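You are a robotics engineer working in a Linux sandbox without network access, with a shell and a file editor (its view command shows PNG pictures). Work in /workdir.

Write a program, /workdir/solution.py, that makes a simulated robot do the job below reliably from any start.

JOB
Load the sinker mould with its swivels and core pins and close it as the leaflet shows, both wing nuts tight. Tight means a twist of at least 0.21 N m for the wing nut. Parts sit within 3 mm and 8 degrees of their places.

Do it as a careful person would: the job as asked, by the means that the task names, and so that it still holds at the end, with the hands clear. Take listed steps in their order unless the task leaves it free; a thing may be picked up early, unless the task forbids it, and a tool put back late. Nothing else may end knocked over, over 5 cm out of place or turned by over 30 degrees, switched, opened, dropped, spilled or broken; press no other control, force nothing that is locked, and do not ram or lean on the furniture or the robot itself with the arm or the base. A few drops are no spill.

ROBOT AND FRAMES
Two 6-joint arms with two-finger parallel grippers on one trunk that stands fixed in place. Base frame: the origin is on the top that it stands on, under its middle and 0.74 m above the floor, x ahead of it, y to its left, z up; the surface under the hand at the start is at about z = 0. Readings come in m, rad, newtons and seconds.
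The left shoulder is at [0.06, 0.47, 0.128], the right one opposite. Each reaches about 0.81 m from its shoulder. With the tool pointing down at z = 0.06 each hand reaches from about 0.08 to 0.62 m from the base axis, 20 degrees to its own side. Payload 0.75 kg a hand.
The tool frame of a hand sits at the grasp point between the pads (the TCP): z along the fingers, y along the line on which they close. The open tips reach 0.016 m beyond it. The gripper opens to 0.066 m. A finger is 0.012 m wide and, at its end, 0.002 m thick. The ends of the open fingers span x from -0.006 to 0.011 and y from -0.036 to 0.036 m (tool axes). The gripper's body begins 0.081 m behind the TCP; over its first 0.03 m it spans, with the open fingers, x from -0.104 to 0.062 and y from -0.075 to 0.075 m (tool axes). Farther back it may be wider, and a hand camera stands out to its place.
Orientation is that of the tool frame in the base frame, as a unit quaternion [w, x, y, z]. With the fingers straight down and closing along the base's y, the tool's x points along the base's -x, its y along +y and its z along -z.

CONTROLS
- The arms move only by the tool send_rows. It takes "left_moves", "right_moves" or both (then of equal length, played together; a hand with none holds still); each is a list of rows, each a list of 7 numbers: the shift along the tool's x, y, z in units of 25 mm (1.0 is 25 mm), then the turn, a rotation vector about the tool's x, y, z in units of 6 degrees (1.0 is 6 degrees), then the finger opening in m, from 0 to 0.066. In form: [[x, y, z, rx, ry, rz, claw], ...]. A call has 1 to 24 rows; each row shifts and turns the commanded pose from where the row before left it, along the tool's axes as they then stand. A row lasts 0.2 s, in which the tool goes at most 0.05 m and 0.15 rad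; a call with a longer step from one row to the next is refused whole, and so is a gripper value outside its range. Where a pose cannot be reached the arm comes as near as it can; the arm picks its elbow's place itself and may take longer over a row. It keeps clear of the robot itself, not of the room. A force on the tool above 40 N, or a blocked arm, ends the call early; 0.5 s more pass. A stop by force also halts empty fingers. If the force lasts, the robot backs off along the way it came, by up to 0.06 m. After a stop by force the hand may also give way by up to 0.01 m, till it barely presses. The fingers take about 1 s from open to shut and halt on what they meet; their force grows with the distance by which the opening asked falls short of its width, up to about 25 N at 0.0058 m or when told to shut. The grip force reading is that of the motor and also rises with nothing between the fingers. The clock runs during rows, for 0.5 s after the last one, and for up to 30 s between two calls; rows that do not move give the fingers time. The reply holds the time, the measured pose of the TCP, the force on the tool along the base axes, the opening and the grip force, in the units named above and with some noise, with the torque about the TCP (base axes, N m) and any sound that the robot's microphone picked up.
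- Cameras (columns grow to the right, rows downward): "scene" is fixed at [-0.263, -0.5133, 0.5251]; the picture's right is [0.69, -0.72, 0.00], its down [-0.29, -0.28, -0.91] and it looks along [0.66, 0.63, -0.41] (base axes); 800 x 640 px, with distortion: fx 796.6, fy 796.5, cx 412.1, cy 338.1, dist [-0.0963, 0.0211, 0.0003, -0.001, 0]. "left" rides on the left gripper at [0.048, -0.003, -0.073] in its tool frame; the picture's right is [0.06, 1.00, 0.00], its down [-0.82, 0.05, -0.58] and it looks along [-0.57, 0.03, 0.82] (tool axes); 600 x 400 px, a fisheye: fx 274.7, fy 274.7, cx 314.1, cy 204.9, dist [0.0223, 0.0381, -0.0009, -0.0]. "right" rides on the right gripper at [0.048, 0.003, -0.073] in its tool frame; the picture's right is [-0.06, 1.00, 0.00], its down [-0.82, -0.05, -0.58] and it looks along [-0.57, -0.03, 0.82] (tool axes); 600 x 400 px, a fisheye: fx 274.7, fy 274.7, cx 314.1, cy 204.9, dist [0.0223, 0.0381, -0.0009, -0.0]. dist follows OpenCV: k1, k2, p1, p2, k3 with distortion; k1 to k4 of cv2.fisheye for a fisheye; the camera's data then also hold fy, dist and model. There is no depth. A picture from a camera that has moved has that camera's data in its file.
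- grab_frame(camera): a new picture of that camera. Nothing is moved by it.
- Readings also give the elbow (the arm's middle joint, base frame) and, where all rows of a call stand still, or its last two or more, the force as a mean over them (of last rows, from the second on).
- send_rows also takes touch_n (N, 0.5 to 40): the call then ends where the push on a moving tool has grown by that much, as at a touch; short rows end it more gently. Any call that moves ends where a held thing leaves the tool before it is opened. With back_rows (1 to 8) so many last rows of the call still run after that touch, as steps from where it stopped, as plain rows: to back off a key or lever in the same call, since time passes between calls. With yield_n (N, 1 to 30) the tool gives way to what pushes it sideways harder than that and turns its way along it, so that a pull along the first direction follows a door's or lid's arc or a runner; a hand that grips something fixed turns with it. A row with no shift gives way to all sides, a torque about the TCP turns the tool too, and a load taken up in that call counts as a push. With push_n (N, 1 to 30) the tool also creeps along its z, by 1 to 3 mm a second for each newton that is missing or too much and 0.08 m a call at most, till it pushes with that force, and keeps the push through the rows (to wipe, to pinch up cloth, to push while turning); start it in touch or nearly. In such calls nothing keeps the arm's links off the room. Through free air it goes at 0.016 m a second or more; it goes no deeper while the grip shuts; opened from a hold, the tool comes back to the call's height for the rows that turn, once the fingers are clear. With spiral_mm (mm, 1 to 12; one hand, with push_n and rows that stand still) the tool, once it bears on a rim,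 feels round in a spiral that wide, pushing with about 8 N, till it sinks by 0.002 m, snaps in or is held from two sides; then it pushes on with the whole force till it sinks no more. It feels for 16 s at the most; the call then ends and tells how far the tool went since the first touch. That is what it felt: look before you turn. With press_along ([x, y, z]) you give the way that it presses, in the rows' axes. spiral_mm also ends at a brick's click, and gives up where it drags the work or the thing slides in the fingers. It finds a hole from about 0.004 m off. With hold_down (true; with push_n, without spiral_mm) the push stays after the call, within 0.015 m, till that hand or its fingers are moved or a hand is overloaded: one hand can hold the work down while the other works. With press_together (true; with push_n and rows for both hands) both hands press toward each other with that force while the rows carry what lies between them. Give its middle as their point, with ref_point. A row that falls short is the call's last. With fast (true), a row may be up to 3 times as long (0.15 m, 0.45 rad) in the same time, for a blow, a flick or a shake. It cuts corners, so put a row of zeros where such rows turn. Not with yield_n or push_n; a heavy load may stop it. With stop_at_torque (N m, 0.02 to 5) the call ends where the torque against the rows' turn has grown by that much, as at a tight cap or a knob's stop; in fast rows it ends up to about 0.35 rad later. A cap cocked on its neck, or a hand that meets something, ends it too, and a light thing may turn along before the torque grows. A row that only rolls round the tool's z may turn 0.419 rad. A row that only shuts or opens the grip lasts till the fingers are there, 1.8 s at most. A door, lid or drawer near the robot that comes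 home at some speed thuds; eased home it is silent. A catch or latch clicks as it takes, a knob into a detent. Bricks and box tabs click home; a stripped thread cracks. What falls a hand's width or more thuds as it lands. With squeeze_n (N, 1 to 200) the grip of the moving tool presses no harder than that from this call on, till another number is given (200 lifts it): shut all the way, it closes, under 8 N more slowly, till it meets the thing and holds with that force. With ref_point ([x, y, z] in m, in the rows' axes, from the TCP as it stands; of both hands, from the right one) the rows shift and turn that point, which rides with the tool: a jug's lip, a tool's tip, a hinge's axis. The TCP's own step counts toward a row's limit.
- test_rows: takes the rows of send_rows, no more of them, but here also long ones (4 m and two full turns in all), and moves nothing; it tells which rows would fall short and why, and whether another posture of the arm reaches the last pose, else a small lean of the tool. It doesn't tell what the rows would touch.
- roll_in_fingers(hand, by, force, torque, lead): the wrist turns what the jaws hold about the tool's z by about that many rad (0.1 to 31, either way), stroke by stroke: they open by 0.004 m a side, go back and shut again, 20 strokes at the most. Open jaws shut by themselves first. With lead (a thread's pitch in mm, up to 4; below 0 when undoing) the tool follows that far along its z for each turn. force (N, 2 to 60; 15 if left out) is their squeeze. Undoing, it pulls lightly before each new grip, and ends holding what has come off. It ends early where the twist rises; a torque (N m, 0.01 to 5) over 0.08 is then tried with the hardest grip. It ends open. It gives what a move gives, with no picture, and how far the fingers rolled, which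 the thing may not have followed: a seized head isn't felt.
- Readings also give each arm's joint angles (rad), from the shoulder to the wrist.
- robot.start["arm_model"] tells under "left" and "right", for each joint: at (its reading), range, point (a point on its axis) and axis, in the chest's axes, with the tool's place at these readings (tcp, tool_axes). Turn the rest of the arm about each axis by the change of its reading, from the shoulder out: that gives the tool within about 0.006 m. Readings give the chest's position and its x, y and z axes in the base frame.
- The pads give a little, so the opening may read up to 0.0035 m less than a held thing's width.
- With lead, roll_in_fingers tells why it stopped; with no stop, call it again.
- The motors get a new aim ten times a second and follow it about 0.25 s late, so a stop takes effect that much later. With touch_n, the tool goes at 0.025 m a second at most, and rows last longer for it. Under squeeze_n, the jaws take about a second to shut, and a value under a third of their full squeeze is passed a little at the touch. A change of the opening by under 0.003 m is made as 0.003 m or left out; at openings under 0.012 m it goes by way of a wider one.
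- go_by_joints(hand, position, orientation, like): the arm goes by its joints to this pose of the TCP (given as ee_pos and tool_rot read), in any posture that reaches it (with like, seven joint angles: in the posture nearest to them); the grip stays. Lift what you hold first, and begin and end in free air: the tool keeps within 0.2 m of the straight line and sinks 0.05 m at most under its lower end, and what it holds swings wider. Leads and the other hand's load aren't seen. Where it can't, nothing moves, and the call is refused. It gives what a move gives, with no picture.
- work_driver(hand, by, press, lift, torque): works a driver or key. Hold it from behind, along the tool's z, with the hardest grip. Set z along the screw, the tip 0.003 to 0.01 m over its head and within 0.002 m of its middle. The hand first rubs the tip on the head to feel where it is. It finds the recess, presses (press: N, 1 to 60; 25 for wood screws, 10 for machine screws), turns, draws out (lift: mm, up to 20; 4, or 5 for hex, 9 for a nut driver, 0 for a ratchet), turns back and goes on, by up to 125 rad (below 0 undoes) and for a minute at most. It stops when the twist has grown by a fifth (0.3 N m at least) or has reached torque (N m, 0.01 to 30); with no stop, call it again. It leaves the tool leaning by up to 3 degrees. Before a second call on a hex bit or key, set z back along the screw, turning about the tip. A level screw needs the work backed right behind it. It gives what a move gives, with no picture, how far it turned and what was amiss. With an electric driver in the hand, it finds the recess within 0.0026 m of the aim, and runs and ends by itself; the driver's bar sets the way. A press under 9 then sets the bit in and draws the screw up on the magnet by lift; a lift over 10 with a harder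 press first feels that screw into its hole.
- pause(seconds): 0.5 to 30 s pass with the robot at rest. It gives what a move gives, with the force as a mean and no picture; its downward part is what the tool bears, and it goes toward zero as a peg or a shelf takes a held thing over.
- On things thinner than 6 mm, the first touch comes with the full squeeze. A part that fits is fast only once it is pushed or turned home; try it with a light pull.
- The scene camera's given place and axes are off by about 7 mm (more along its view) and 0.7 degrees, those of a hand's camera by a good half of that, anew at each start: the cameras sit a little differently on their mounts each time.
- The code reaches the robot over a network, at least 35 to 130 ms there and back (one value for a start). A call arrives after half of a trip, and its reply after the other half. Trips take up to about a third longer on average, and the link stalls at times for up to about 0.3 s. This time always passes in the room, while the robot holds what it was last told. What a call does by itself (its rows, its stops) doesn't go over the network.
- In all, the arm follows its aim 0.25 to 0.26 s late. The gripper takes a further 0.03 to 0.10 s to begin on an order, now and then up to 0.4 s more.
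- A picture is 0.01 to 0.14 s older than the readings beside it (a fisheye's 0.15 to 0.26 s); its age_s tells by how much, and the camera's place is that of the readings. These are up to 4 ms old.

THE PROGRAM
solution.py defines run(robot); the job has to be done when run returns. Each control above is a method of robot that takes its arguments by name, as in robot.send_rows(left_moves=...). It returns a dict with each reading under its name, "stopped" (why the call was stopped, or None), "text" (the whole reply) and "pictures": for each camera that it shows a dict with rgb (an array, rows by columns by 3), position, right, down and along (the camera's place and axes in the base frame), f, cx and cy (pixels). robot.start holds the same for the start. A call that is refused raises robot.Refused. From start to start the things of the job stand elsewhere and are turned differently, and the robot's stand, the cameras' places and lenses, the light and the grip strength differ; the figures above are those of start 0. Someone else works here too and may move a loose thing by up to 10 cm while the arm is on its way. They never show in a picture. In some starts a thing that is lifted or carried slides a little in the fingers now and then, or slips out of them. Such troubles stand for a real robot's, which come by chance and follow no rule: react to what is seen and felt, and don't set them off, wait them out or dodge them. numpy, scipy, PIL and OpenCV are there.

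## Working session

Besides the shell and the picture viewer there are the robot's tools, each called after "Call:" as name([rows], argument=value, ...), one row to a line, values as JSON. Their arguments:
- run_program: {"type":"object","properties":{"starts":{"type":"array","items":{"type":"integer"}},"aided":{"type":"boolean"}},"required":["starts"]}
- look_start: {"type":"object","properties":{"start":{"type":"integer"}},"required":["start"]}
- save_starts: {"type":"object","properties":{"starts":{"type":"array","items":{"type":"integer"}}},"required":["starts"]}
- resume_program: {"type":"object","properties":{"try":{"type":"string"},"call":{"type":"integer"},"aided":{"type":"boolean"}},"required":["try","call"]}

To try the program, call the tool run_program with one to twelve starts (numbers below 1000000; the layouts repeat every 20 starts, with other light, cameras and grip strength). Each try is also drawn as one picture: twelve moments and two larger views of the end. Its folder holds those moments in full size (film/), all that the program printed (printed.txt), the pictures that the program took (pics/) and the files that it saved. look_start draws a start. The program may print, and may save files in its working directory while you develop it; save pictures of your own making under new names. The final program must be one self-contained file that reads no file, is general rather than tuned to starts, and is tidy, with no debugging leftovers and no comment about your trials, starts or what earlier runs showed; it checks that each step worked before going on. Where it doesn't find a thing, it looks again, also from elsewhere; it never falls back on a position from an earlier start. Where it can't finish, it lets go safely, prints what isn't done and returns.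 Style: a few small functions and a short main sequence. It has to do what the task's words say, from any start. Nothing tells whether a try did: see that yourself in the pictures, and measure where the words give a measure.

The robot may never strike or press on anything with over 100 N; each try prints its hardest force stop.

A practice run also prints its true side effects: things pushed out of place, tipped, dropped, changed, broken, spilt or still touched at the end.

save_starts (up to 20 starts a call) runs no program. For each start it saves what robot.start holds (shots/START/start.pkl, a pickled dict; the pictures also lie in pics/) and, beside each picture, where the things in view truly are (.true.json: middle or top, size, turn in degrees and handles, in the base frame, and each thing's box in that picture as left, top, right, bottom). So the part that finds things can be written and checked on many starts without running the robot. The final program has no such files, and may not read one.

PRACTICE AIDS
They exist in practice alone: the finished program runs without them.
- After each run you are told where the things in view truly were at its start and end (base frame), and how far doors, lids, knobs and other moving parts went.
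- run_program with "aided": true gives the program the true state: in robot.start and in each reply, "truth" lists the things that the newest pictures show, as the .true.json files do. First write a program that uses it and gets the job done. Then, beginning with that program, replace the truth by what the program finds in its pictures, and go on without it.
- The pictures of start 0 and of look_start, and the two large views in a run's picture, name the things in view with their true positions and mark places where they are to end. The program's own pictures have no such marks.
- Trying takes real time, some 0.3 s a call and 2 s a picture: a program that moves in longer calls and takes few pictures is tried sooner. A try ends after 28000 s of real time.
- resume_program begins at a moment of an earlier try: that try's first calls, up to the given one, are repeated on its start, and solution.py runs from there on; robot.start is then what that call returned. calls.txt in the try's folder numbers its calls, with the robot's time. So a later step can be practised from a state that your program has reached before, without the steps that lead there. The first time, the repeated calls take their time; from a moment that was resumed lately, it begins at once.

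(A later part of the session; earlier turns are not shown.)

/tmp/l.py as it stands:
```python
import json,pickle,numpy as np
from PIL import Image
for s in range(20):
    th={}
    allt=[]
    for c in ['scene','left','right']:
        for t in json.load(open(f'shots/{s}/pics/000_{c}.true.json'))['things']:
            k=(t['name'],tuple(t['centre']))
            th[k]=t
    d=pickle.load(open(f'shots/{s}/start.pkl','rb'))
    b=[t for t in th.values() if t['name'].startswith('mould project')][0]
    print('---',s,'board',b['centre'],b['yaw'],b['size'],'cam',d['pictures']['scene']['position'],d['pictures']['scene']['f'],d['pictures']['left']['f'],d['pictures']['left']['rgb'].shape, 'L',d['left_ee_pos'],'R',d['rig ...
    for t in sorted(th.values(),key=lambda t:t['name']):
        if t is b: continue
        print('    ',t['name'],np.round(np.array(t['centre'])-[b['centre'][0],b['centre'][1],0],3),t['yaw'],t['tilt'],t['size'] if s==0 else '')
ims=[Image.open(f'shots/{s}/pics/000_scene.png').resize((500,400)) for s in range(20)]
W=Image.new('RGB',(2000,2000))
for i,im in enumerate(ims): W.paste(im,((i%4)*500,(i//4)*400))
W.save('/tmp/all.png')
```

View /tmp/all.png

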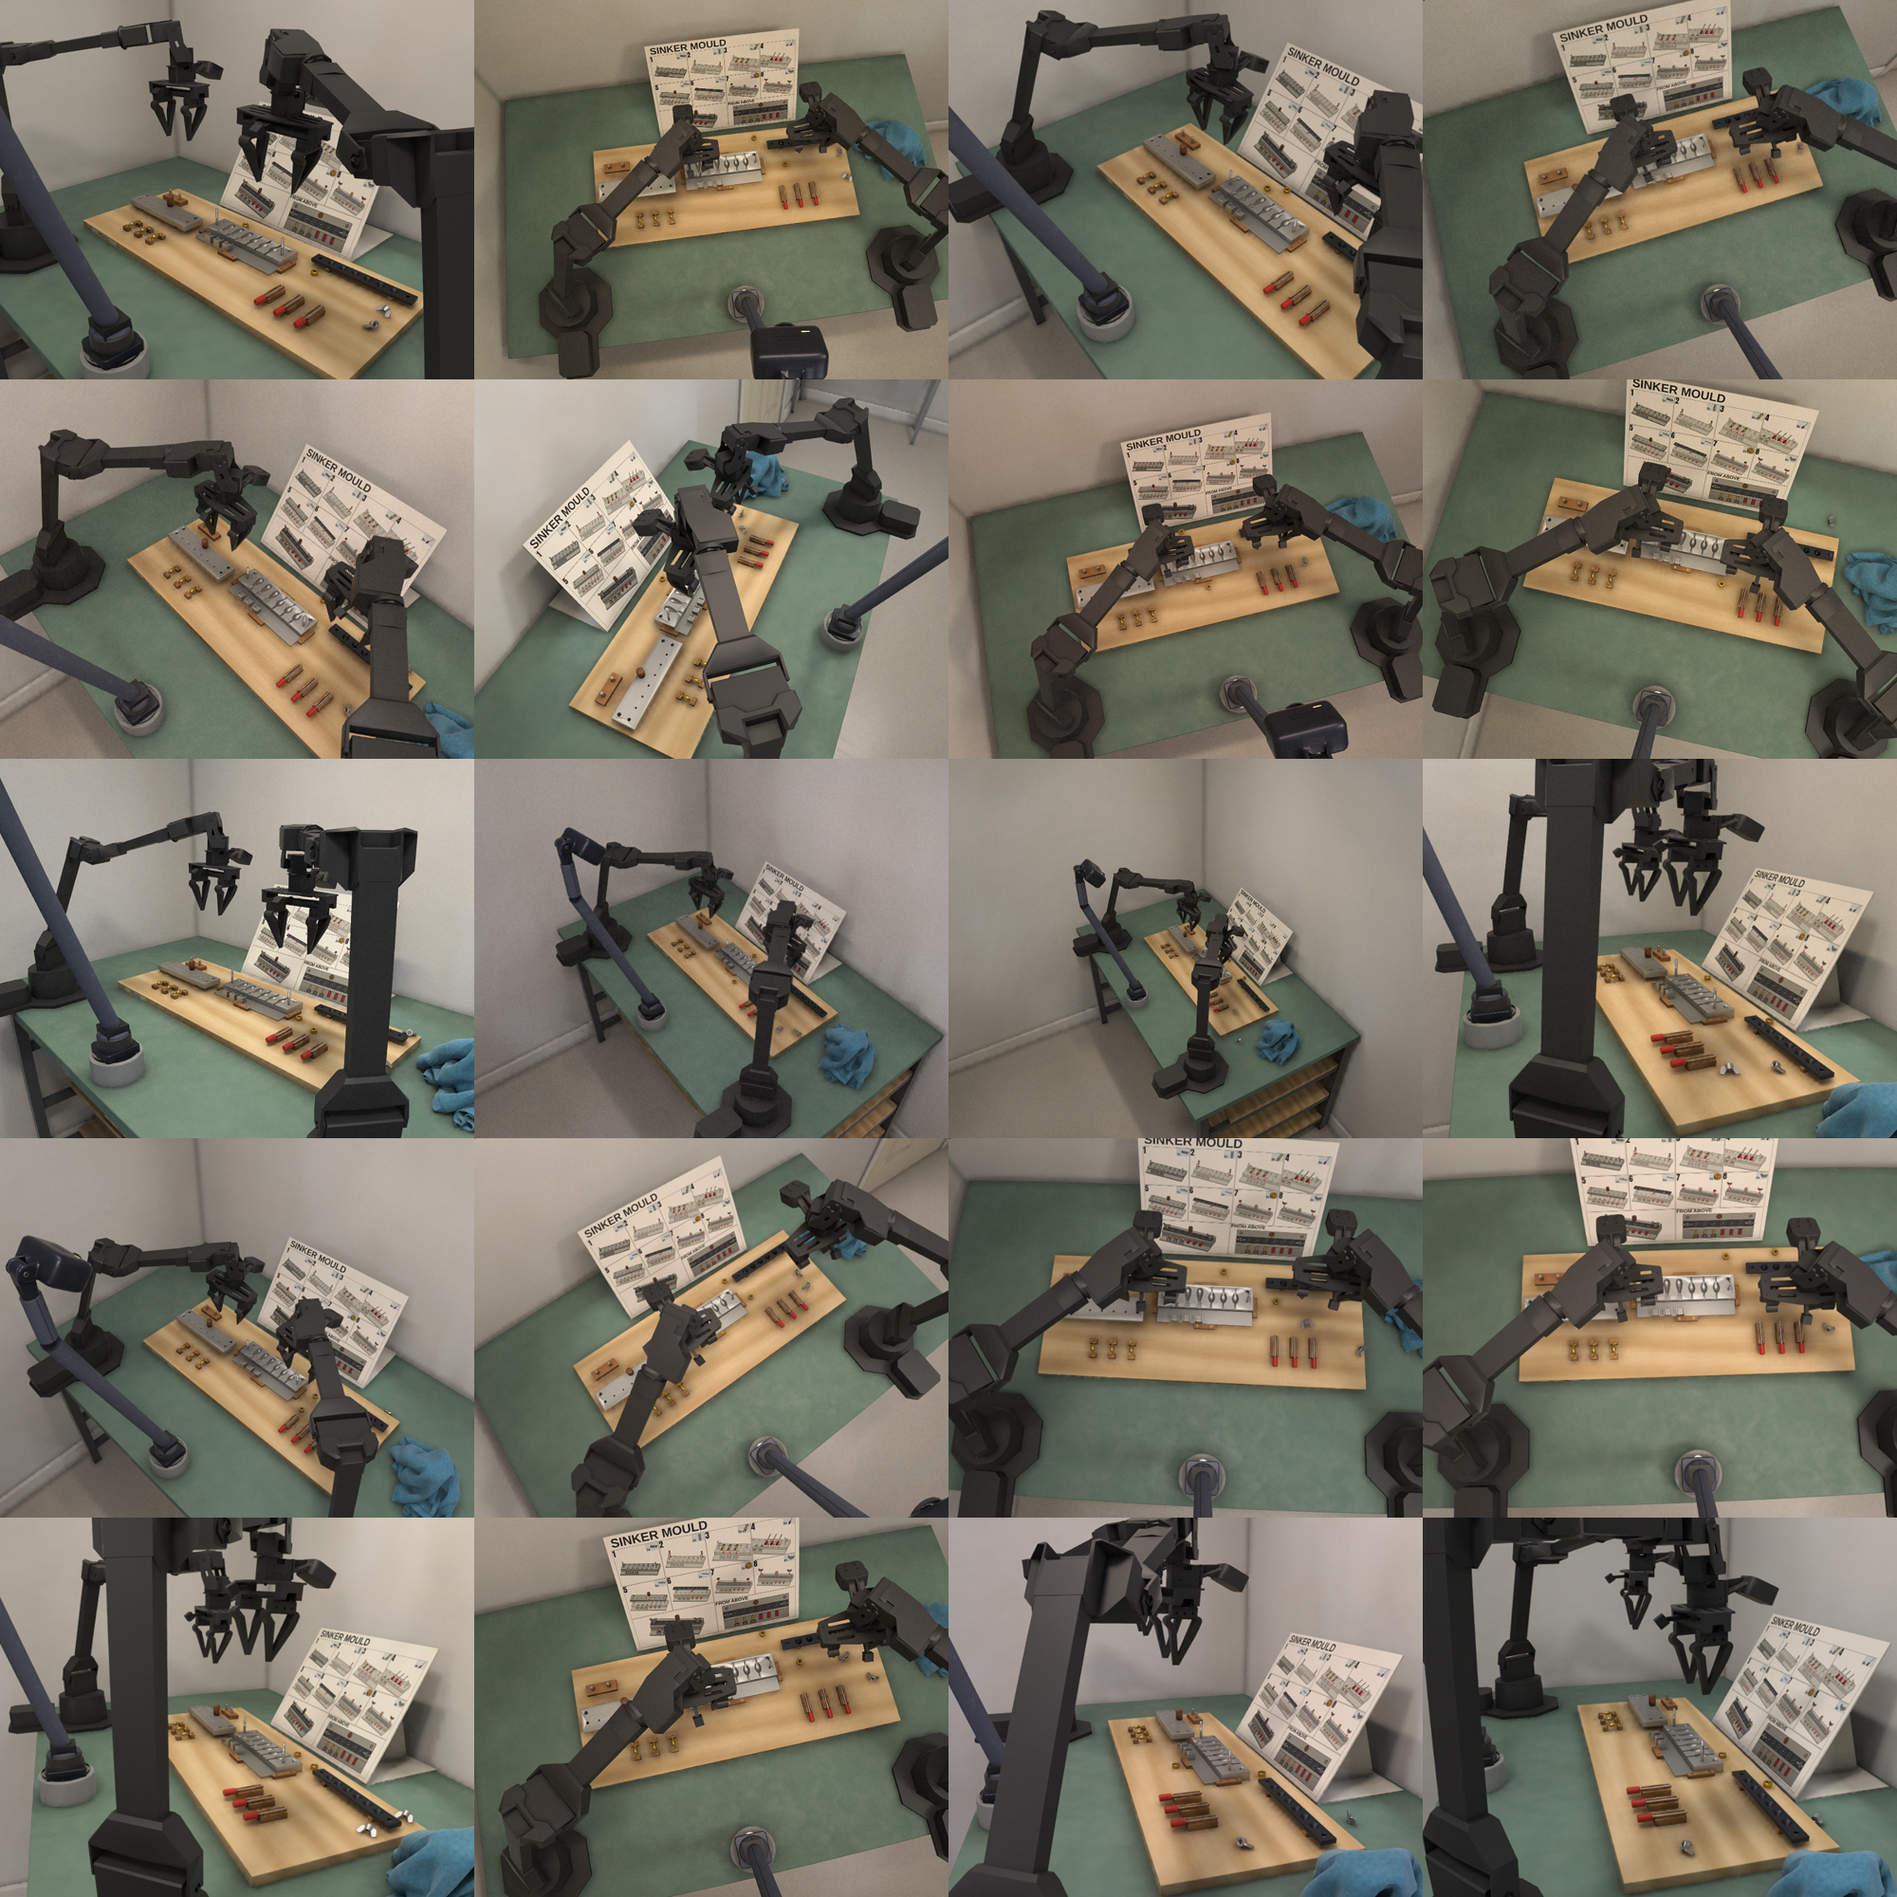

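```bash
cd /workdir; python3 /tmp/l.py > /tmp/lay.txt; grep -E "^---|wing|collar" /tmp/lay.txt | cut -c1-70 | awk '/^---/{printf "\n%s %s %s %s:", $2,$4,$5,$7; next}{$1=$1; printf " | %s", $0}' | sed 's/spacer collar/C/g; s/wing nut/W/g'; echo; grep -vE "^---|wing|collar" /tmp/lay.txt | cut -c1-60| sort | uniq -c
```

```text
0 [0.36, 0.11, -90.0: | C [ 0.056 -0.172 0.023] 28.0 0 [0.016, 0.015, 0.009] | C [0.108 0.07 0.023] -33.0 0 [0.016, 0.015, 0.009] | W [ 0.04 -0.337 0.023] -109.0 118 [0.031, 0.014, 0.017] | W [-0.009 -0.34 0.023] 161.0 118 [0.031, 0.014, 0.017]
1 [0.36, 0.01, -90.0: | C [ 0.031 -0.188 0.023] -46.0 0 | C [ 0.126 -0.108 0.023] 16.0 0 | W [ 0.049 -0.357 0.023] 171.0 118 | W [-0.034 -0.365 0.023] -125.0 118
2 [0.36, 0.01, -90.0: | C [0.112 0.045 0.023] -69.0 0 | C [0.142 0.011 0.023] -114.0 0 | W [-0.004 -0.396 0.009] -165.0 0 | W [ 0.056 -0.276 0.023] -88.0 118
3 [0.36, 0.01, -90.0: | C [0.117 0.015 0.023] 122.0 0 | C [0.121 0.076 0.023] -74.0 0 | W [-0.031 -0.353 0.023] 156.0 118 | W [ 0.054 -0.288 0.023] 122.0 118
4 [0.36, 0.01, -90.0: | C [ 0.144 -0.073 0.023] -117.0 0 | C [ 0.133 -0.216 0.023] 160.0 0 | W [ 0.139 -0.333 0.023] -167.0 118 | W [-0.034 -0.305 0.023] 51.0 118
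5 [0.36, 0.06, -90.0: | C [-0.05 -0.016 0.023] -162.0 0 | C [ 0.126 -0.015 0.023] -134.0 0 | W [-0.001 -0.28 0.023] 142.0 118 | W [ 0.025 -0.335 0.027] -90.0 0
6 [0.36, 0.01, -90.0: | C [-0.044 -0.009 0.023] 21.0 0 | C [0.146 0.026 0.023] 89.0 0 | W [ 0.065 -0.395 0.01 ] 44.0 58 | W [-0.035 -0.306 0.023] 148.0 118
7 [0.36, 0.01, -90.0: | C [-0.035 -0.105 0.023] -178.0 0 | C [ 0.135 -0.192 0.023] 104.0 0 | W [ 0.196 -0.357 0.006] 24.0 98 | W [ 0.042 -0.283 0.023] 132.0 118
8 [0.36, 0.01, -90.0: | C [ 0.028 -0.14 0.023] 66.0 0 | C [ 0.003 -0.2 0.023] 50.0 0 | W [ 0.14 -0.356 0.023] 111.0 118 | W [-0.012 -0.377 0.023] -11.0 129
9 [0.36, 0.01, -90.0: | C [-0.042 -0.052 0.023] -145.0 0 | C [0.106 0.012 0.023] 0.0 0 | W [-0.06 -0.314 0.023] 15.0 118 | W [-0.023 -0.357 0.023] 99.0 118
10 [0.36, 0.01, -90.0: | C [0.135 0.001 0.023] 146.0 0 | C [ 0.129 -0.139 0.023] 90.0 0 | W [-0.026 -0.3 0.023] -99.0 118 | W [-0.092 -0.432 0.006] -78.0 98
11 [0.36, 0.01, -90.0: | C [0.127 0.106 0.023] -32.0 0 | C [ 0.131 -0.156 0.023] -77.0 0 | W [-0.026 -0.289 0.023] -17.0 118 | W [ 0.05 -0.305 0.023] 78.0 118
12 [0.36, 0.01, -90.0: | C [-0.008 -0.159 0.023] -117.0 0 | C [ 0.055 -0.157 0.023] -13.0 0 | W [ 0.159 -0.333 0.012] -27.0 65 | W [-0.027 -0.344 0.023] -76.0 118
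13 [0.36, -0.09, -90.0: | C [ 0.109 -0.118 0.023] -155.0 0 | C [ 0.022 -0.15 0.023] -78.0 0 | W [ 0. -0.316 0.023] -4.0 118 | W [-0.048 -0.307 0.023] 101.0 118
14 [0.36, 0.01, -90.0: | C [ 0.122 -0.041 0.023] 137.0 0 | C [ 0.052 -0.169 0.023] -26.0 0 | W [ 0. -0.241 0.023] -73.0 118 | W [-0.059 -0.371 0.023] -39.0 121
15 [0.36, 0.01, -90.0: | C [ 0.128 -0.099 0.023] -88.0 0 | C [ 0.136 -0.217 0.023] 110.0 0 | W [ 0.048 -0.283 0.023] 132.0 118 | W [-0.05 -0.326 0.023] 62.0 118
16 [0.36, 0.01, -90.0: | C [ 0.109 -0.108 0.023] 106.0 0 | C [ 0.111 -0.035 0.023] -26.0 0 | W [ 0.054 -0.352 0.023] -60.0 118 | W [ 0.138 -0.341 0.023] -66.0 118
17 [0.36, -0.04, -90.0: | C [ 0.138 -0.105 0.023] 7.0 0 | C [ 0.046 -0.176 0.023] -43.0 0 | W [-0.03 -0.343 0.023] 53.0 118 | W [ 0.037 -0.29 0.023] 108.0 118
18 [0.36, 0.11, -90.0: | C [-0.044 -0.012 0.023] 50.0 0 | C [ 0.109 -0.1 0.023] -101.0 0 | W [ 0.19 -0.284 0.009] 80.0 0 | W [-0.016 -0.323 0.023] 111.0 118
19 [0.36, 0.01, -90.0: | C [ 0.101 -0.047 0.023] -85.0 0 | C [ 0.132 -0.186 0.023] -153.0 0 | W [-0.055 -0.332 0.023] 83.0 118 | W [ 0.166 -0.288 0.006] 127.0 98
     19      barrel swivel [-0.085  0.165  0.03 ] -90.0 0 
      1      barrel swivel [-0.085  0.165  0.03 ] -90.0 0 [0.011, 0.
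     19      barrel swivel [-0.085  0.21   0.03 ] -90.0 0 
      1      barrel swivel [-0.085  0.21   0.03 ] -90.0 0 [0.011, 0.
     19      barrel swivel [-0.085  0.255  0.03 ] -90.0 0 
      1      barrel swivel [-0.085  0.255  0.03 ] -90.0 0 [0.011, 0.
     19      core pin [-0.071 -0.165  0.031] -90.0 90 
      1      core pin [-0.071 -0.165  0.031] -90.0 90 [0.012, 0.012,
     19      core pin [-0.071 -0.21   0.031] -90.0 90 
      1      core pin [-0.071 -0.21   0.031] -90.0 90 [0.012, 0.012,
     19      core pin [-0.071 -0.255  0.031] -90.0 90 
      1      core pin [-0.071 -0.255  0.031] -90.0 90 [0.012, 0.012,
     19      locating dowel [0.085 0.29  0.035] -90.0 0 
      1      locating dowel [0.085 0.29  0.035] -90.0 0 [0.008, 0.00
     19      locating dowel [0.085 0.33  0.035] -90.0 0 
      1      locating dowel [0.085 0.33  0.035] -90.0 0 [0.008, 0.00
     19      lower mould half [0.033 0.    0.049] -90.0 0 
      1      lower mould half [0.033 0.    0.049] -90.0 0 [0.224, 0.
     19      sprue plate [ 0.095 -0.255  0.03 ] -90.0 0 
      1      sprue plate [ 0.095 -0.255  0.03 ] -90.0 0 [0.224, 0.02
     19      upper mould half [0.01  0.255 0.047] -90.0 0 
      1      upper mould half [0.01  0.255 0.047] -90.0 0 [0.224, 0.
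```

```bash
mkdir -p /workdir/dev; cd /workdir; cat > dev/base0.py <<'E'
import numpy as np, pickle, cv2
from scipy.spatial.transform import Rotation as Rot
DOWN=np.diag([-1.,1,-1])
def q2R(q): return Rot.from_quat([q[1],q[2],q[3],q[0]]).as_matrix()
def R2q(R):
    q=Rot.from_matrix(R).as_quat(); return [q[3],q[0],q[1],q[2]]
def rz(d): return Rot.from_euler('z',d,degrees=True).as_matrix()
def ry(d): return Rot.from_euler('y',d,degrees=True).as_matrix()
def rx(d): return Rot.from_euler('x',d,degrees=True).as_matrix()
class Arm:
    def __init__(s,robot,side):
        s.robot=robot; s.side=side; s.take(robot.start); s.cp=s.p.copy(); s.cR=s.R.copy(); s.claw=0.066
    def take(s,r):
        s.r=r; s.p=np.array(r[s.side+'_ee_pos']); s.R=q2R(r[s.side+'_tool_rot'])
    def rows(s,p,R,step=0.03,astep=0.12,still=0):
        d=np.array(p)-s.cp; rv=Rot.from_matrix(s.cR.T@R).as_rotvec()
        n=int(max(1,np.ceil(np.linalg.norm(d)/step),np.ceil(np.linalg.norm(rv)/astep)))
        rows=[];Rc=s.cR
        for i in range(n):
            rows.append([*(Rc.T@d/n/0.025),*(np.degrees(rv)/n/6),s.claw]); Rc=Rc@Rot.from_rotvec(rv/n).as_matrix()
        return rows+[[0]*6+[s.claw]]*still
    def move(s,p,R=None,step=0.03,astep=0.12,still=0,**kw):
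        R=s.cR if R is None else R
        rows=s.rows(p,R,step,astep,still)
        for i in range(0,len(rows),24):
            r=s.robot.send_rows(**{s.side+'_moves':[list(map(float,x)) for x in rows[i:i+24]]},**kw); s.take(r)
        s.cp=np.array(p,float); s.cR=R
        print(s.side,'cmd',np.round(s.cp,4),'err mm',np.round((s.p-s.cp)*1e3,1),'deg',np.round(np.degrees(Rot.from_matrix(s.R@s.cR.T).as_rotvec()),1),r['stopped'],r[s.side+'_ft_force'])
        return r
    def look(s,cam=None):
        return s.robot.grab_frame(camera=cam or s.side)
E
cat dev/base0.py > solution.py; cat >> solution.py <<'E'
def run(robot):
    L=Arm(robot,'left'); Rr=Arm(robot,'right')
    r=Rr.move([0.30,-0.30,0.25],DOWN)
    print(r['text']); print(r.keys(), r['pictures'].keys())
    r=L.look('scene'); print(r['text']); print(r.keys())
    for z in (0.22,0.15,0.08):
        for y in (0.16,0.06,-0.04,-0.12):
            x=0.50+ (z-0.08)*0.5
            L.move([x,y,z+0.02],ry(-20)@DOWN,still=2)
            L.look()
    L.move([0.35,0.25,0.25],DOWN)
    L.look('scene')
E
```

```text
(no output)
```

Call:
run_program(starts=[14], aided=true)

```text
start 14: the program ran to its end; ended at 27 s after 28 calls; force stops 0; side effects: none; picture: runs/003_start14/film.png
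truly, at the start (base frame, m): locating dowel middle [0.445, 0.34, 0.035], turned -90.0 degrees; locating dowel middle [0.445, 0.3, 0.035], turned -90.0 degrees; barrel swivel middle [0.275, 0.265, 0.03], turned -90.0 degrees; barrel swivel middle [0.275, 0.22, 0.03], turned -90.0 degrees; barrel swivel middle [0.275, 0.175, 0.03], turned -90.0 degrees; core pin middle [0.289, -0.155, 0.031], turned -90.0 degrees; core pin middle [0.289, -0.2, 0.031], turned -90.0 degrees; core pin middle [0.289, -0.245, 0.031], turned -90.0 degrees; upper mould half middle [0.37, 0.265, 0.047], turned -90.0 degrees; sprue plate middle [0.455, -0.245, 0.03], turned -90.0 degrees; spacer collar middle [0.482, -0.031, 0.023], turned 137.0 degrees; spacer collar middle [0.412, -0.159, 0.023], turned -26.0 degrees; wing nut middle [0.36, -0.231, 0.023], turned -73.0 degrees; wing nut middle [0.301, -0.361, 0.023], turned -39.0 degrees; lower mould half middle [0.393, 0.01, 0.049], turned -90.0 degrees; mould project board middle [0.36, 0.01, 0.017], turned -90.0 degrees
truly, at the end (base frame, m): locating dowel middle [0.445, 0.34, 0.035], turned -90.0 degrees; locating dowel middle [0.445, 0.3, 0.035], turned -90.0 degrees; barrel swivel middle [0.275, 0.265, 0.03], turned -90.0 degrees; barrel swivel middle [0.275, 0.22, 0.03], turned -90.0 degrees; barrel swivel middle [0.275, 0.175, 0.03], turned -90.0 degrees; core pin middle [0.289, -0.155, 0.031], turned -90.0 degrees; core pin middle [0.289, -0.2, 0.031], turned -90.0 degrees; core pin middle [0.289, -0.245, 0.031], turned -90.0 degrees; upper mould half middle [0.37, 0.265, 0.047], turned -90.0 degrees; sprue plate middle [0.455, -0.245, 0.03], turned -90.0 degrees; spacer collar middle [0.482, -0.031, 0.023], turned 137.0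 degrees; spacer collar middle [0.412, -0.159, 0.023], turned -26.0 degrees; wing nut middle [0.36, -0.231, 0.023], turned -73.0 degrees; wing nut middle [0.301, -0.361, 0.023], turned -39.0 degrees; blue fishing t-shirt middle [0.405, -0.509, 0.035], its own corners (two of the hem, then the upper outer ends) [[0.41, -0.428, 0.002], [0.428, -0.504, 0.001], [0.307, -0.525, 0.001], [0.478, -0.448, 0.003]], the middle of its top edge [0.352, -0.601, 0.002], 17% lying open; lower mould half middle [0.393, 0.01, 0.049], turned -90.0 degrees
 0.009]
left_ft_force: [2.3, -1.0, 1.8]
left_wrist_torque: [0.03, 0.08, -0.06]
left_opening: 0.0659
left_grasp_force: 0.0
left_joint angles: [0.909, 0.305, 0.0, 1.154, -0.002, 1.703, 0.902]
left_elbow: [0.15, 0.354, 0.3961]
right_ee_pos: [0.3012, -0.2955, 0.2516]
right_tool_rot: [0.0, 0.001, 1.0, 0.001]
right_ft_force: [5.7, 5.9, 4.8]
right_wrist_torque: [0.03, -0.03, -0.09]
right_opening: 0.0659
right_grasp_force: 0.1
right_joint angles: [0.625, -0.202, 0.0, 1.716, 0.002, 1.628, 0.625]
right_elbow: [0.058, -0.471, 0.4339]
right joints allow a turn about the tool's z of: [2.443, -3.665]
chest position: [-0.0001, -0.0, 0.128]
chest axes: [[1.0, 0.0, 0.0], [0.0, 1.0, 0.0], [0.0, 0.0, 1.0]]
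dict_keys(['stopped', 'text', 'clock', 'left_ee_pos', 'left_tool_rot', 'left_ft_force', 'left_wrist_torque', 'left_opening', 'left_grasp_force', 'left_joint angles', 'left_elbow', 'right_ee_pos', 'right_tool_rot', 'right_ft_force', 'right_wrist_torque', 'right_opening', 'right_grasp_force', 'right_joint angles', 'right_elbow', "right joints allow a turn about the tool's z of", 'chest position', 'chest axes', 'truth', 'pictures']) dict_keys([])
taken
dict_keys(['stopped', 'text', 'taken', 'truth', 'pictures'])
left cmd [0.57 0.16 0.24] err mm [-30.7  -4.7  -1.9] deg [-0.3  3.1 -0.1] None [-5.9, 5.9, -1.9]
left cmd [0.57 0.06 0.24] err mm [-30.4  95.   -2.1] deg [-0.4  3.   0.1] None [-5.2, 3.8, -1.4]
left cmd [ 0.57 -0.04  0.24] err mm [-29.1 194.2  -1.6] deg [-0.6  2.9  0. ] None [1.1, 0.5, 0.7]
left cmd [ 0.57 -0.12  0.24] err mm [-28.8 272.8  -5.8] deg [-0.3  3.1 -0.2] None [1.1, 0.6, -0.3]
left cmd [0.535 0.16  0.17 ] err mm [-37.7 271.4 -10.3] deg [-0.9  3.7 -0. ] None [9.4, -1.1, 1.5]
left cmd [0.535 0.06  0.17 ] err mm [-39.  274.3  -3.4] deg [-0.7  3.1 -0.2] None [-8.7, 3.4, -2.5]
left cmd [ 0.535 -0.04   0.17 ] err mm [-36.5 274.9  -2.6] deg [-0.3  3.1 -0.1] None [-9.0, 5.3, -2.3]
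left cmd [ 0.535 -0.12   0.17 ] err mm [-35.2 272.2  -2.4] deg [-0.2  3.1 -0.3] None [-8.9, 8.6, -3.4]
left cmd [0.5  0.16 0.1 ] err mm [-36.  270.6  -4.8] deg [-0.9  3.4 -0. ] None [8.9, -1.7, -1.1]
left cmd [0.5  0.06 0.1 ] err mm [-41.5 273.3  -1.9] deg [-0.7  3.1 -0.1] None [-7.1, 3.3, -0.6]
left cmd [ 0.5  -0.04  0.1 ] err mm [-39.7 273.2  -2. ] deg [-0.3  3.  -0.1] None [-6.5, 5.2, -0.8]
left cmd [ 0.5  -0.12  0.1 ] err mm [-38.2 271.5  -1.7] deg [-0.2  3.  -0.2] None [-6.9, 7.4, -1.4]
left cmd [0.35 0.25 0.25] err mm [-32.3 272.4  -3. ] deg [-1.6  3.1  0.2] None [-0.3, -0.8, -4.0]
```

```bash
cd /workdir/runs/003_start14; ls . pics film; cat calls.txt | cut -c1-250; head -30 printed.txt
```

```text
.:
calls.txt
film
film.png
pics
printed.txt
solution.py

film:
00_0s.png
01_2s.png
02_2s.png
03_7s.png
04_12s.png
05_12s.png
06_18s.png
07_18s.png
08_24s.png
09_27s.png
10_27s.png
11_27s.png

pics:
000_left.json
000_left.png
000_right.json
000_right.png
000_scene.json
000_scene.png
002_scene.json
002_scene.png
004_left.json
004_left.png
006_left.json
006_left.png
008_left.json
008_left.png
010_left.json
010_left.png
013_left.json
013_left.png
015_left.json
015_left.png
018_left.json
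018_left.png
020_left.json
020_left.png
023_left.json
023_left.png
025_left.json
025_left.png
027_left.json
027_left.png
030_left.json
030_left.png
032_scene.json
032_scene.png
1 1.5 s send_rows
2 1.6 s grab_frame
3 4.0 s send_rows
4 4.0 s grab_frame
5 4.8 s send_rows
6 4.9 s grab_frame
7 5.7 s send_rows
8 5.8 s grab_frame
9 6.6 s send_rows
10 6.7 s grab_frame
11 9.8 s send_rows
12 9.8 s grab_frame
13 11.6 s send_rows
14 11.7 s grab_frame
15 13.5 s send_rows
16 13.6 s grab_frame
17 15.2 s send_rows
18 15.2 s grab_frame
19 18.2 s send_rows
20 18.3 s grab_frame
21 20.1 s send_rows
22 20.2 s grab_frame
23 22.0 s send_rows
24 22.1 s grab_frame
25 23.6 s send_rows
26 23.7 s grab_frame
27 27.3 s send_rows
28 27.4 s grab_frame
right cmd [ 0.3  -0.3   0.25] err mm [1.2 4.5 1.6] deg [ 0.1  0.  -0.1] None [5.7, 5.9, 4.8]
clock: 1.5
left_ee_pos: [0.3314, 0.1226, 0.23]
left_tool_rot: [-0.005, 0.003, 1.0, 0.009]
left_ft_force: [2.3, -1.0, 1.8]
left_wrist_torque: [0.03, 0.08, -0.06]
left_opening: 0.0659
left_grasp_force: 0.0
left_joint angles: [0.909, 0.305, 0.0, 1.154, -0.002, 1.703, 0.902]
left_elbow: [0.15, 0.354, 0.3961]
right_ee_pos: [0.3012, -0.2955, 0.2516]
right_tool_rot: [0.0, 0.001, 1.0, 0.001]
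right_ft_force: [5.7, 5.9, 4.8]
right_wrist_torque: [0.03, -0.03, -0.09]
right_opening: 0.0659
right_grasp_force: 0.1
right_joint angles: [0.625, -0.202, 0.0, 1.716, 0.002, 1.628, 0.625]
right_elbow: [0.058, -0.471, 0.4339]
right joints allow a turn about the tool's z of: [2.443, -3.665]
chest position: [-0.0001, -0.0, 0.128]
chest axes: [[1.0, 0.0, 0.0], [0.0, 1.0, 0.0], [0.0, 0.0, 1.0]]
dict_keys(['stopped', 'text', 'clock', 'left_ee_pos', 'left_tool_rot', 'left_ft_force', 'left_wrist_torque', 'left_opening', 'left_grasp_force', 'left_joint angles', 'left_elbow', 'right_ee_pos', 'right_tool_rot', 'right_ft_force', 'right_wrist_torque', 'right_opening', 'right_grasp_force', 'right_joint angles', 'right_elbow', "right joints allow a turn about the tool's z of", 'chest position', 'chest axes', 'truth', 'pictures']) dict_keys([])
taken
dict_keys(['stopped', 'text', 'taken', 'truth', 'pictures'])
left cmd [0.57 0.16 0.24] err mm [-30.7  -4.7  -1.9] deg [-0.3  3.1 -0.1] None [-5.9, 5.9, -1.9]
left cmd [0.57 0.06 0.24] err mm [-30.4  95.   -2.1] deg [-0.4  3.   0.1] None [-5.2, 3.8, -1.4]
left cmd [ 0.57 -0.04  0.24] err mm [-29.1 194.2  -1.6] deg [-0.6  2.9  0. ] None [1.1, 0.5, 0.7]
left cmd [ 0.57 -0.12  0.24] err mm [-28.8 272.8  -5.8] deg [-0.3  3.1 -0.2] None [1.1, 0.6, -0.3]
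left cmd [0.535 0.16  0.17 ] err mm [-37.7 271.4 -10.3] deg [-0.9  3.7 -0. ] None [9.4, -1.1, 1.5]
left cmd [0.535 0.06  0.17 ] err mm [-39.  274.3  -3.4] deg [-0.7  3.1 -0.2] None [-8.7, 3.4, -2.5]
```

View /workdir/runs/003_start14/film.png

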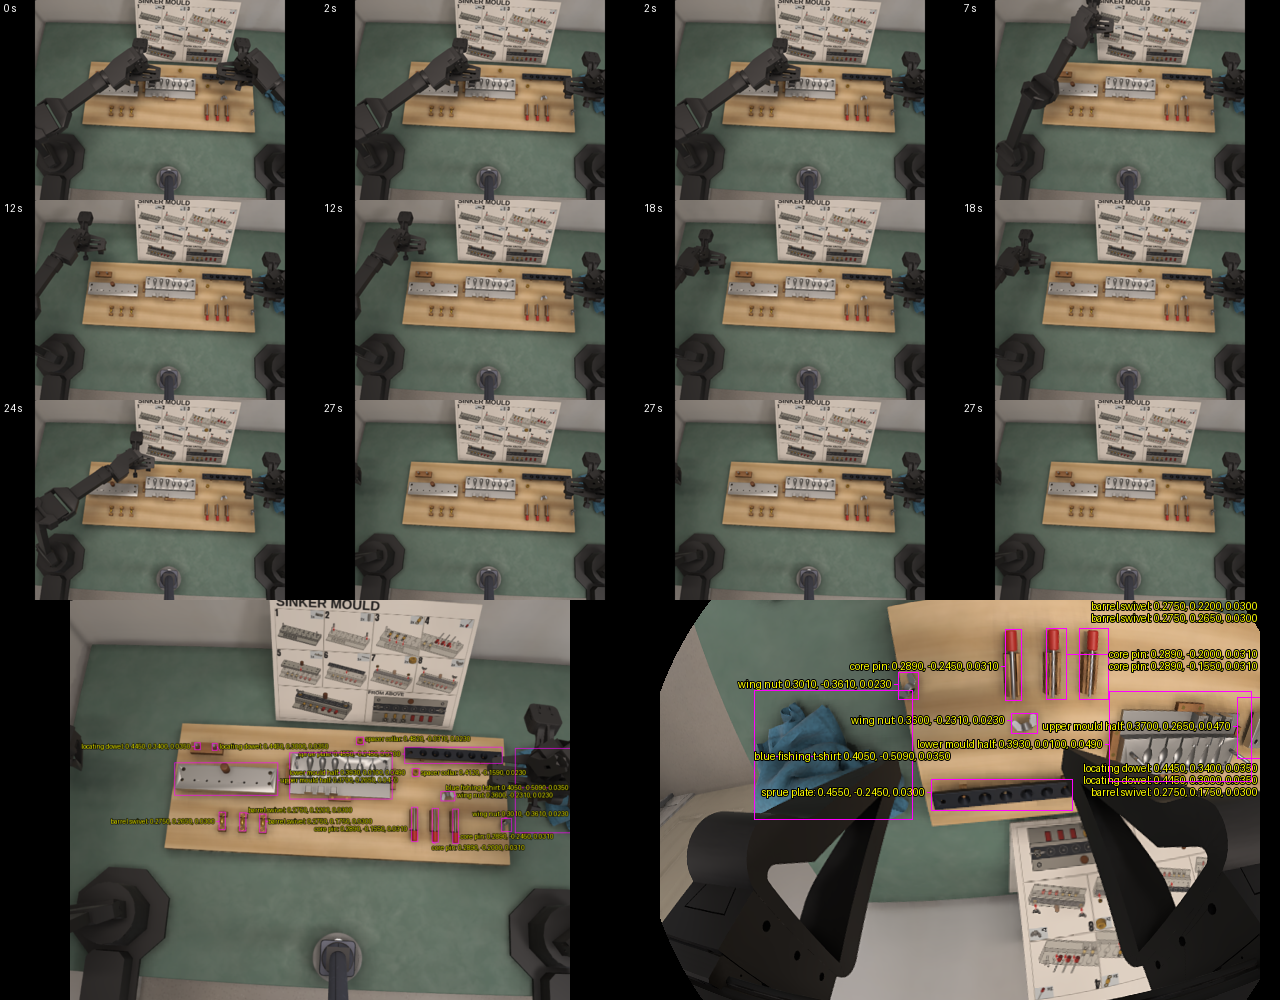

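```bash
cd /workdir; cat >> dev/base0.py <<'E'
def aim(side,cam,target,up=(0,0,1)):
    """tool pose that puts camera at cam, looking at target (target appears a bit above image centre)"""
    a=np.array(target,float)-cam; a/=np.linalg.norm(a)
    d=np.array(up,float); d=d-a*(d@a); d/=np.linalg.norm(d)   # image down = world up
    r=np.cross(d,a)
    Rc=np.c_[r,d,a]@rx(-14)
    Tc=np.c_[[0,1,0],[-0.82,0,-0.572],[-0.572,0,0.82]]
    R=Rot.from_matrix(Rc@Tc.T).as_matrix()
    return np.array(cam)-R@[0.048,0,-0.073],R
def goto(A,p,R):
    try:
        r=A.robot.go_by_joints(hand=A.side,position=list(map(float,p)),orientation=list(map(float,R2q(R))))
    except A.robot.Refused as e:
        print('refused',np.round(p,3),e); return None
    A.take(r); A.cp=np.array(p,float); A.cR=R
    print(A.side,'goto',np.round(A.cp,4),'err mm',np.round((A.p-A.cp)*1e3,1),'deg',np.round(np.degrees(Rot.from_matrix(A.R@A.cR.T).as_rotvec()),1),r['stopped'],r[A.side+'_ft_force'],r['clock'])
    return r
E
python3 - <<'E'
import pickle,cv2,numpy as np
# leaflet plane from two scene views is not needed precisely; crop for a first read
from PIL import Image
im=Image.open('/workdir/shots/17/pics/000_scene.png').crop((260,0,620,230)).resize((1440,920),Image.LANCZOS); im.save('/tmp/a.png')
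def ray(p,uv):
    K=np.array([[p['f'],0,p['cx']],[0,p['fy'],p['cy']],[0,0,1]])
    x,y=cv2.undistortPoints(np.array([[uv]],float),K,p['dist'])[0,0]
    return p['position'],p['right']*x+p['down']*y+p['along']
P=lambda s:pickle.load(open(f'/workdir/shots/{s}/start.pkl','rb'))['pictures']['scene']
def tri(rs):
    A=0;b=0
    for o,d in rs:
        d=d/np.linalg.norm(d);M=np.eye(3)-np.outer(d,d);A=A+M;b=b+M@o
    return np.linalg.solve(A,b)
k=800/483
print(tri([ray(P(1),(288,78)),ray(P(16),(330*k,(1658-1546)*k))]))
print(tri([ray(P(1),(547,49)),ray(P(16),(450*k,(1683-1546)*k))]))
print(tri([ray(P(1),(545,213)),ray(P(16),(375*k,(1816-1546)*k))]))
E
```

```text
[0.67860367 0.18822286 0.27799424]
[ 0.68236908 -0.21963804  0.27370584]
[ 0.51478743 -0.22915609  0.03421214]
```

View /tmp/a.png

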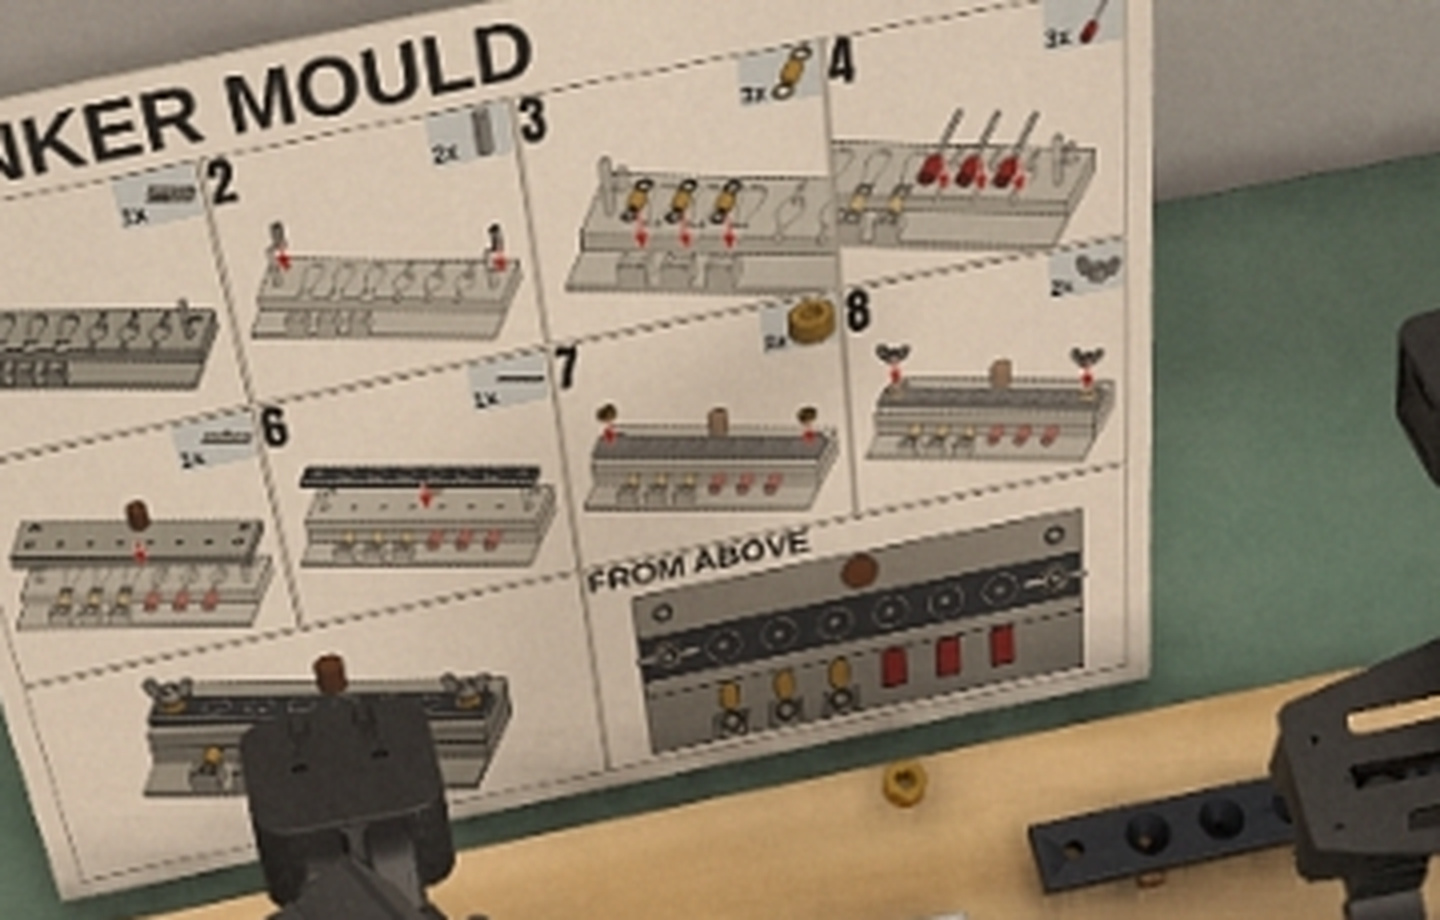

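```bash
cd /workdir; cat dev/base0.py > solution.py; cat >> solution.py <<'E'
def run(robot):
    L=Arm(robot,'left'); Rr=Arm(robot,'right')
    home={'left':[0.25,0.35,0.25],'right':[0.25,-0.35,0.25]}
    goto(Rr,home['right'],DOWN)
    n=np.array([-0.83,0,0.56])
    def lp(y,t): return np.array([0.515+0.165*t,y,0.034+0.243*t])
    for A,ys in ((L,(0.13,0.03)),(Rr,(-0.16,-0.06))):
        for y in ys:
            for t in (0.75,0.45,0.18):
                T=lp(y,t); s=1 if A is L else -1
                c=T+0.15*n+[0,0.03*s,0.02 if t<0.3 else 0]
                if goto(A,*aim(A.side,c,T)): A.look()
        goto(A,home[A.side],DOWN)
    views={L:[((0.445,0.32,0.035),(-.07,0,.11)),((0.37,0.32,0.04),(-.07,0,.12)),((0.37,0.21,0.04),(-.07,0,.12)),((0.275,0.22,0.03),(-.06,0,.11)),((0.275,0.22,0.03),(0,0.1,.09)),((0.40,0.08,0.04),(-.06,0.03,.13)),((0.40,0.08,0.04),(-0.12,0.03,.08)),((0.40,0.06,0.04),(-0.0,0.12,.1))],
      Rr:[((0.40,-0.06,0.04),(-.06,-0.03,.13)),((0.289,-0.2,0.03),(-.06,0,.11)),((0.289,-0.2,0.03),(0,-0.11,.08)),((0.455,-0.19,0.03),(-.06,0,.11)),((0.455,-0.3,0.03),(-.06,0,.11)),((0.36,-0.231,0.023),(-.06,0,.10)),((0.30,-0.361,0.023),(-.06,0,.10))]}
    for A in (L,Rr):
        for T,d in views[A]:
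            p,R=aim(A.side,np.array(T)+d,T)
            if p[2]<0.075: p[2]=0.075
            if goto(A,p,R): A.look()
        goto(A,home[A.side],DOWN)
E
```

```text
(no output)
```

Call:
run_program(starts=[14])

```text
start 14: the program ran to its end; ended at 51 s after 57 calls; force stops 0; side effects: none; picture: runs/004_start14/film.png
truly, at the start (base frame, m): locating dowel middle [0.445, 0.34, 0.035], turned -90.0 degrees; locating dowel middle [0.445, 0.3, 0.035], turned -90.0 degrees; barrel swivel middle [0.275, 0.265, 0.03], turned -90.0 degrees; barrel swivel middle [0.275, 0.22, 0.03], turned -90.0 degrees; barrel swivel middle [0.275, 0.175, 0.03], turned -90.0 degrees; core pin middle [0.289, -0.155, 0.031], turned -90.0 degrees; core pin middle [0.289, -0.2, 0.031], turned -90.0 degrees; core pin middle [0.289, -0.245, 0.031], turned -90.0 degrees; upper mould half middle [0.37, 0.265, 0.047], turned -90.0 degrees; sprue plate middle [0.455, -0.245, 0.03], turned -90.0 degrees; spacer collar middle [0.482, -0.031, 0.023], turned 137.0 degrees; spacer collar middle [0.412, -0.159, 0.023], turned -26.0 degrees; wing nut middle [0.36, -0.231, 0.023], turned -73.0 degrees; wing nut middle [0.301, -0.361, 0.023], turned -39.0 degrees; lower mould half middle [0.393, 0.01, 0.049], turned -90.0 degrees; mould project board middle [0.36, 0.01, 0.017], turned -90.0 degrees
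truly, at the end (base frame, m): locating dowel middle [0.445, 0.34, 0.035], turned -90.0 degrees; locating dowel middle [0.445, 0.3, 0.035], turned -90.0 degrees; barrel swivel middle [0.275, 0.265, 0.03], turned -90.0 degrees; barrel swivel middle [0.275, 0.22, 0.03], turned -90.0 degrees; barrel swivel middle [0.275, 0.175, 0.03], turned -90.0 degrees; core pin middle [0.289, -0.155, 0.031], turned -90.0 degrees; core pin middle [0.289, -0.2, 0.031], turned -90.0 degrees; core pin middle [0.289, -0.245, 0.031], turned -90.0 degrees; upper mould half middle [0.37, 0.265, 0.047], turned -90.0 degrees; sprue plate middle [0.455, -0.245, 0.03], turned -90.0 degrees; spacer collar middle [0.482, -0.031, 0.023], turned 137.0 degrees; spacer collar middle [0.412, -0.159, 0.023], turned -26.0 degrees; wing nut middle [0.36, -0.231, 0.023], turned -73.0 degrees; wing nut middle [0.301, -0.361, 0.023], turned -39.0 degrees; blue fishing t-shirt middle [0.405, -0.509, 0.035], its own corners (two of the hem, then the upper outer ends) [[0.41, -0.428, 0.002], [0.428, -0.504, 0.001], [0.307, -0.525, 0.001], [0.478, -0.448, 0.003]], the middle of its top edge [0.352, -0.601, 0.002], 17% lying open; mould project board middle [0.36, 0.01, 0.017], turned -90.0 degrees
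   0.1 -14.3] deg [-0.9  2.  -0.2] None [-14.7, -8.5, -6.6] 13.1
right goto [ 0.5441 -0.1709  0.1963] err mm [  1.6  -1.2 -20.5] deg [-1.4  2.1 -0.3] None [11.3, 7.7, 0.9] 14.6
right goto [ 0.4961 -0.1717  0.1426] err mm [  0.1  -1.6 -17.8] deg [-1.5  1.7  0. ] None [10.1, 7.2, -0.6] 15.7
refused [ 0.594 -0.071  0.269] it found no way there; nothing moved
right goto [ 0.5441 -0.0709  0.1963] err mm [ -1.2  -3.4 -14.1] deg [-1.1  1.3  0.2] None [-11.4, -13.1, -4.2] 17.4
right goto [ 0.4961 -0.0717  0.1426] err mm [  0.3  -1.3 -22.6] deg [-1.8  1.6  0.1] None [10.5, 11.3, 0.8] 18.6
right goto [ 0.25 -0.35  0.25] err mm [ 1.5  1.8 -2.6] deg [-0.3  0.5  0. ] None [3.5, 4.2, 4.2] 20.6
left goto [0.4367 0.32   0.0831] err mm [-7.3  1.1 -6.6] deg [0.7 1.7 0.1] None [-7.6, 2.5, -0.2] 22.2
left goto [0.3592 0.32   0.0958] err mm [ 0.7  1.3 -7.5] deg [ 0.5  1.2 -0.1] None [6.8, -3.0, -0.4] 23.3
left goto [0.3592 0.21   0.0958] err mm [-4.5  4.2 -7. ] deg [ 0.8  1.1 -0.3] None [-4.9, 5.5, -0.4] 24.4
left goto [0.2724 0.22   0.075 ] err mm [ 0.2  1.2 -7.2] deg [ 1.   0.7 -0.2] None [5.2, -6.1, -1.6] 25.6
left goto [0.275  0.244  0.0769] err mm [-2.   0.8 -6.5] deg [1.  1.3 0. ] None [5.0, -3.6, -1.5] 28.2
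left goto [0.3899 0.085  0.1028] err mm [-2.1  5.2 -9.5] deg [ 1.1  0.8 -0. ] None [-6.7, 9.5, -2.1] 30.4
left goto [0.3594 0.0901 0.0895] err mm [ -0.    2.9 -15.4] deg [1.9 1.4 0.3] None [4.9, -8.3, -2.3] 32.0
left goto [0.4    0.1024 0.0998] err mm [ -5.3   2.6 -10. ] deg [ 1.  1. -0.] None [-4.1, 3.1, 1.3] 34.7
left goto [0.25 0.35 0.25] err mm [ 1.  -1.8 -3.1] deg [ 0.3  0.6 -0.3] None [4.1, -2.7, 3.3] 36.9
right goto [ 0.3899 -0.065   0.1028] err mm [ -2.9  -5.5 -10. ] deg [-1.3  1.3 -0.6] None [-8.1, -10.1, -1.7] 38.7
right goto [ 0.2864 -0.2     0.075 ] err mm [ 0.5 -2.  -7.8] deg [-1.2  0.9  0. ] None [6.3, 7.5, -1.5] 40.5
right goto [ 0.289  -0.2299  0.075 ] err mm [-2.9 -0.2 -6.1] deg [-0.9  1.1  0.4] None [6.2, 4.6, -0.6] 43.3
right goto [ 0.4524 -0.19    0.075 ] err mm [-3.6 -5.3 -9.4] deg [-0.9  1.1  0.2] None [-8.5, -6.6, -0.5] 45.9
right goto [ 0.4524 -0.3     0.075 ] err mm [ -1.6  -0.2 -12. ] deg [-0.7  1.8  0.1] None [9.2, 5.1, -1.1] 47.0
right goto [ 0.36  -0.231  0.075] err mm [-1.  -1.7 -9.9] deg [-1.1  1.6  0.3] None [6.9, 4.7, -1.3] 48.2
right goto [ 0.3   -0.361  0.075] err mm [-1.1  0.9 -3.5] deg [-0.5  0.9 -0. ] None [5.9, 4.5, 0.8] 49.6
right goto [ 0.25 -0.35  0.25] err mm [-0.7 -2.6 -9.1] deg [-0.9  1.4 -0.2] None [0.7, -1.3, -5.3] 51.4
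```

```bash
cd /workdir; cat > dev/mont.py <<'E'
import sys,glob,os
from PIL import Image,ImageDraw
def mont(files,out,cols=3,scale=1.0,crop=None,rot=False):
    ims=[]
    for f in files:
        im=Image.open(f).convert('RGB')
        if crop: im=im.crop(crop)
        if rot: im=im.rotate(180)
        im=im.resize((int(im.width*scale),int(im.height*scale)),Image.BICUBIC)
        ImageDraw.Draw(im).text((3,3),os.path.basename(f),fill=(255,255,0)); ims.append(im)
    w=max(i.width for i in ims);h=max(i.height for i in ims)
    W=Image.new('RGB',(w*min(cols,len(ims)),h*((len(ims)+cols-1)//cols)))
    for i,im in enumerate(ims): W.paste(im,((i%cols)*w,(i//cols)*h))
    W.save(out)
if __name__=='__main__':
    import argparse
    a=argparse.ArgumentParser();a.add_argument('f',nargs='+');a.add_argument('-o',default='/tmp/a.png');a.add_argument('-c',type=int,default=3);a.add_argument('-s',type=float,default=1);a.add_argument('-x');a.add_argument('-r',action='store_true')
    a=a.parse_args();mont(a.f,a.o,a.c,a.s,tuple(map(int,a.x.split(','))) if a.x else None,a.r)
E
cd runs/004_start14/pics; ls *.png | tr '\n' ' '; F=($(ls *.png | grep -v 000_)); python3 /workdir/dev/mont.py ${F[@]:0:9} -r -x 50,0,550,330 -s 1.25 -o /tmp/a.png
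```

```text
000_left.png 000_right.png 000_scene.png 003_left.png 005_left.png 008_left.png 011_left.png 013_left.png 017_right.png 019_right.png 021_right.png 025_right.png 027_right.png 030_left.png 033_left.png 035_left.png 037_left.png 039_left.png 042_left.png 044_left.png 047_left.png 050_right.png 053_right.png 055_right.png 058_right.png 060_right.png 062_right.png 064_right.png 
```

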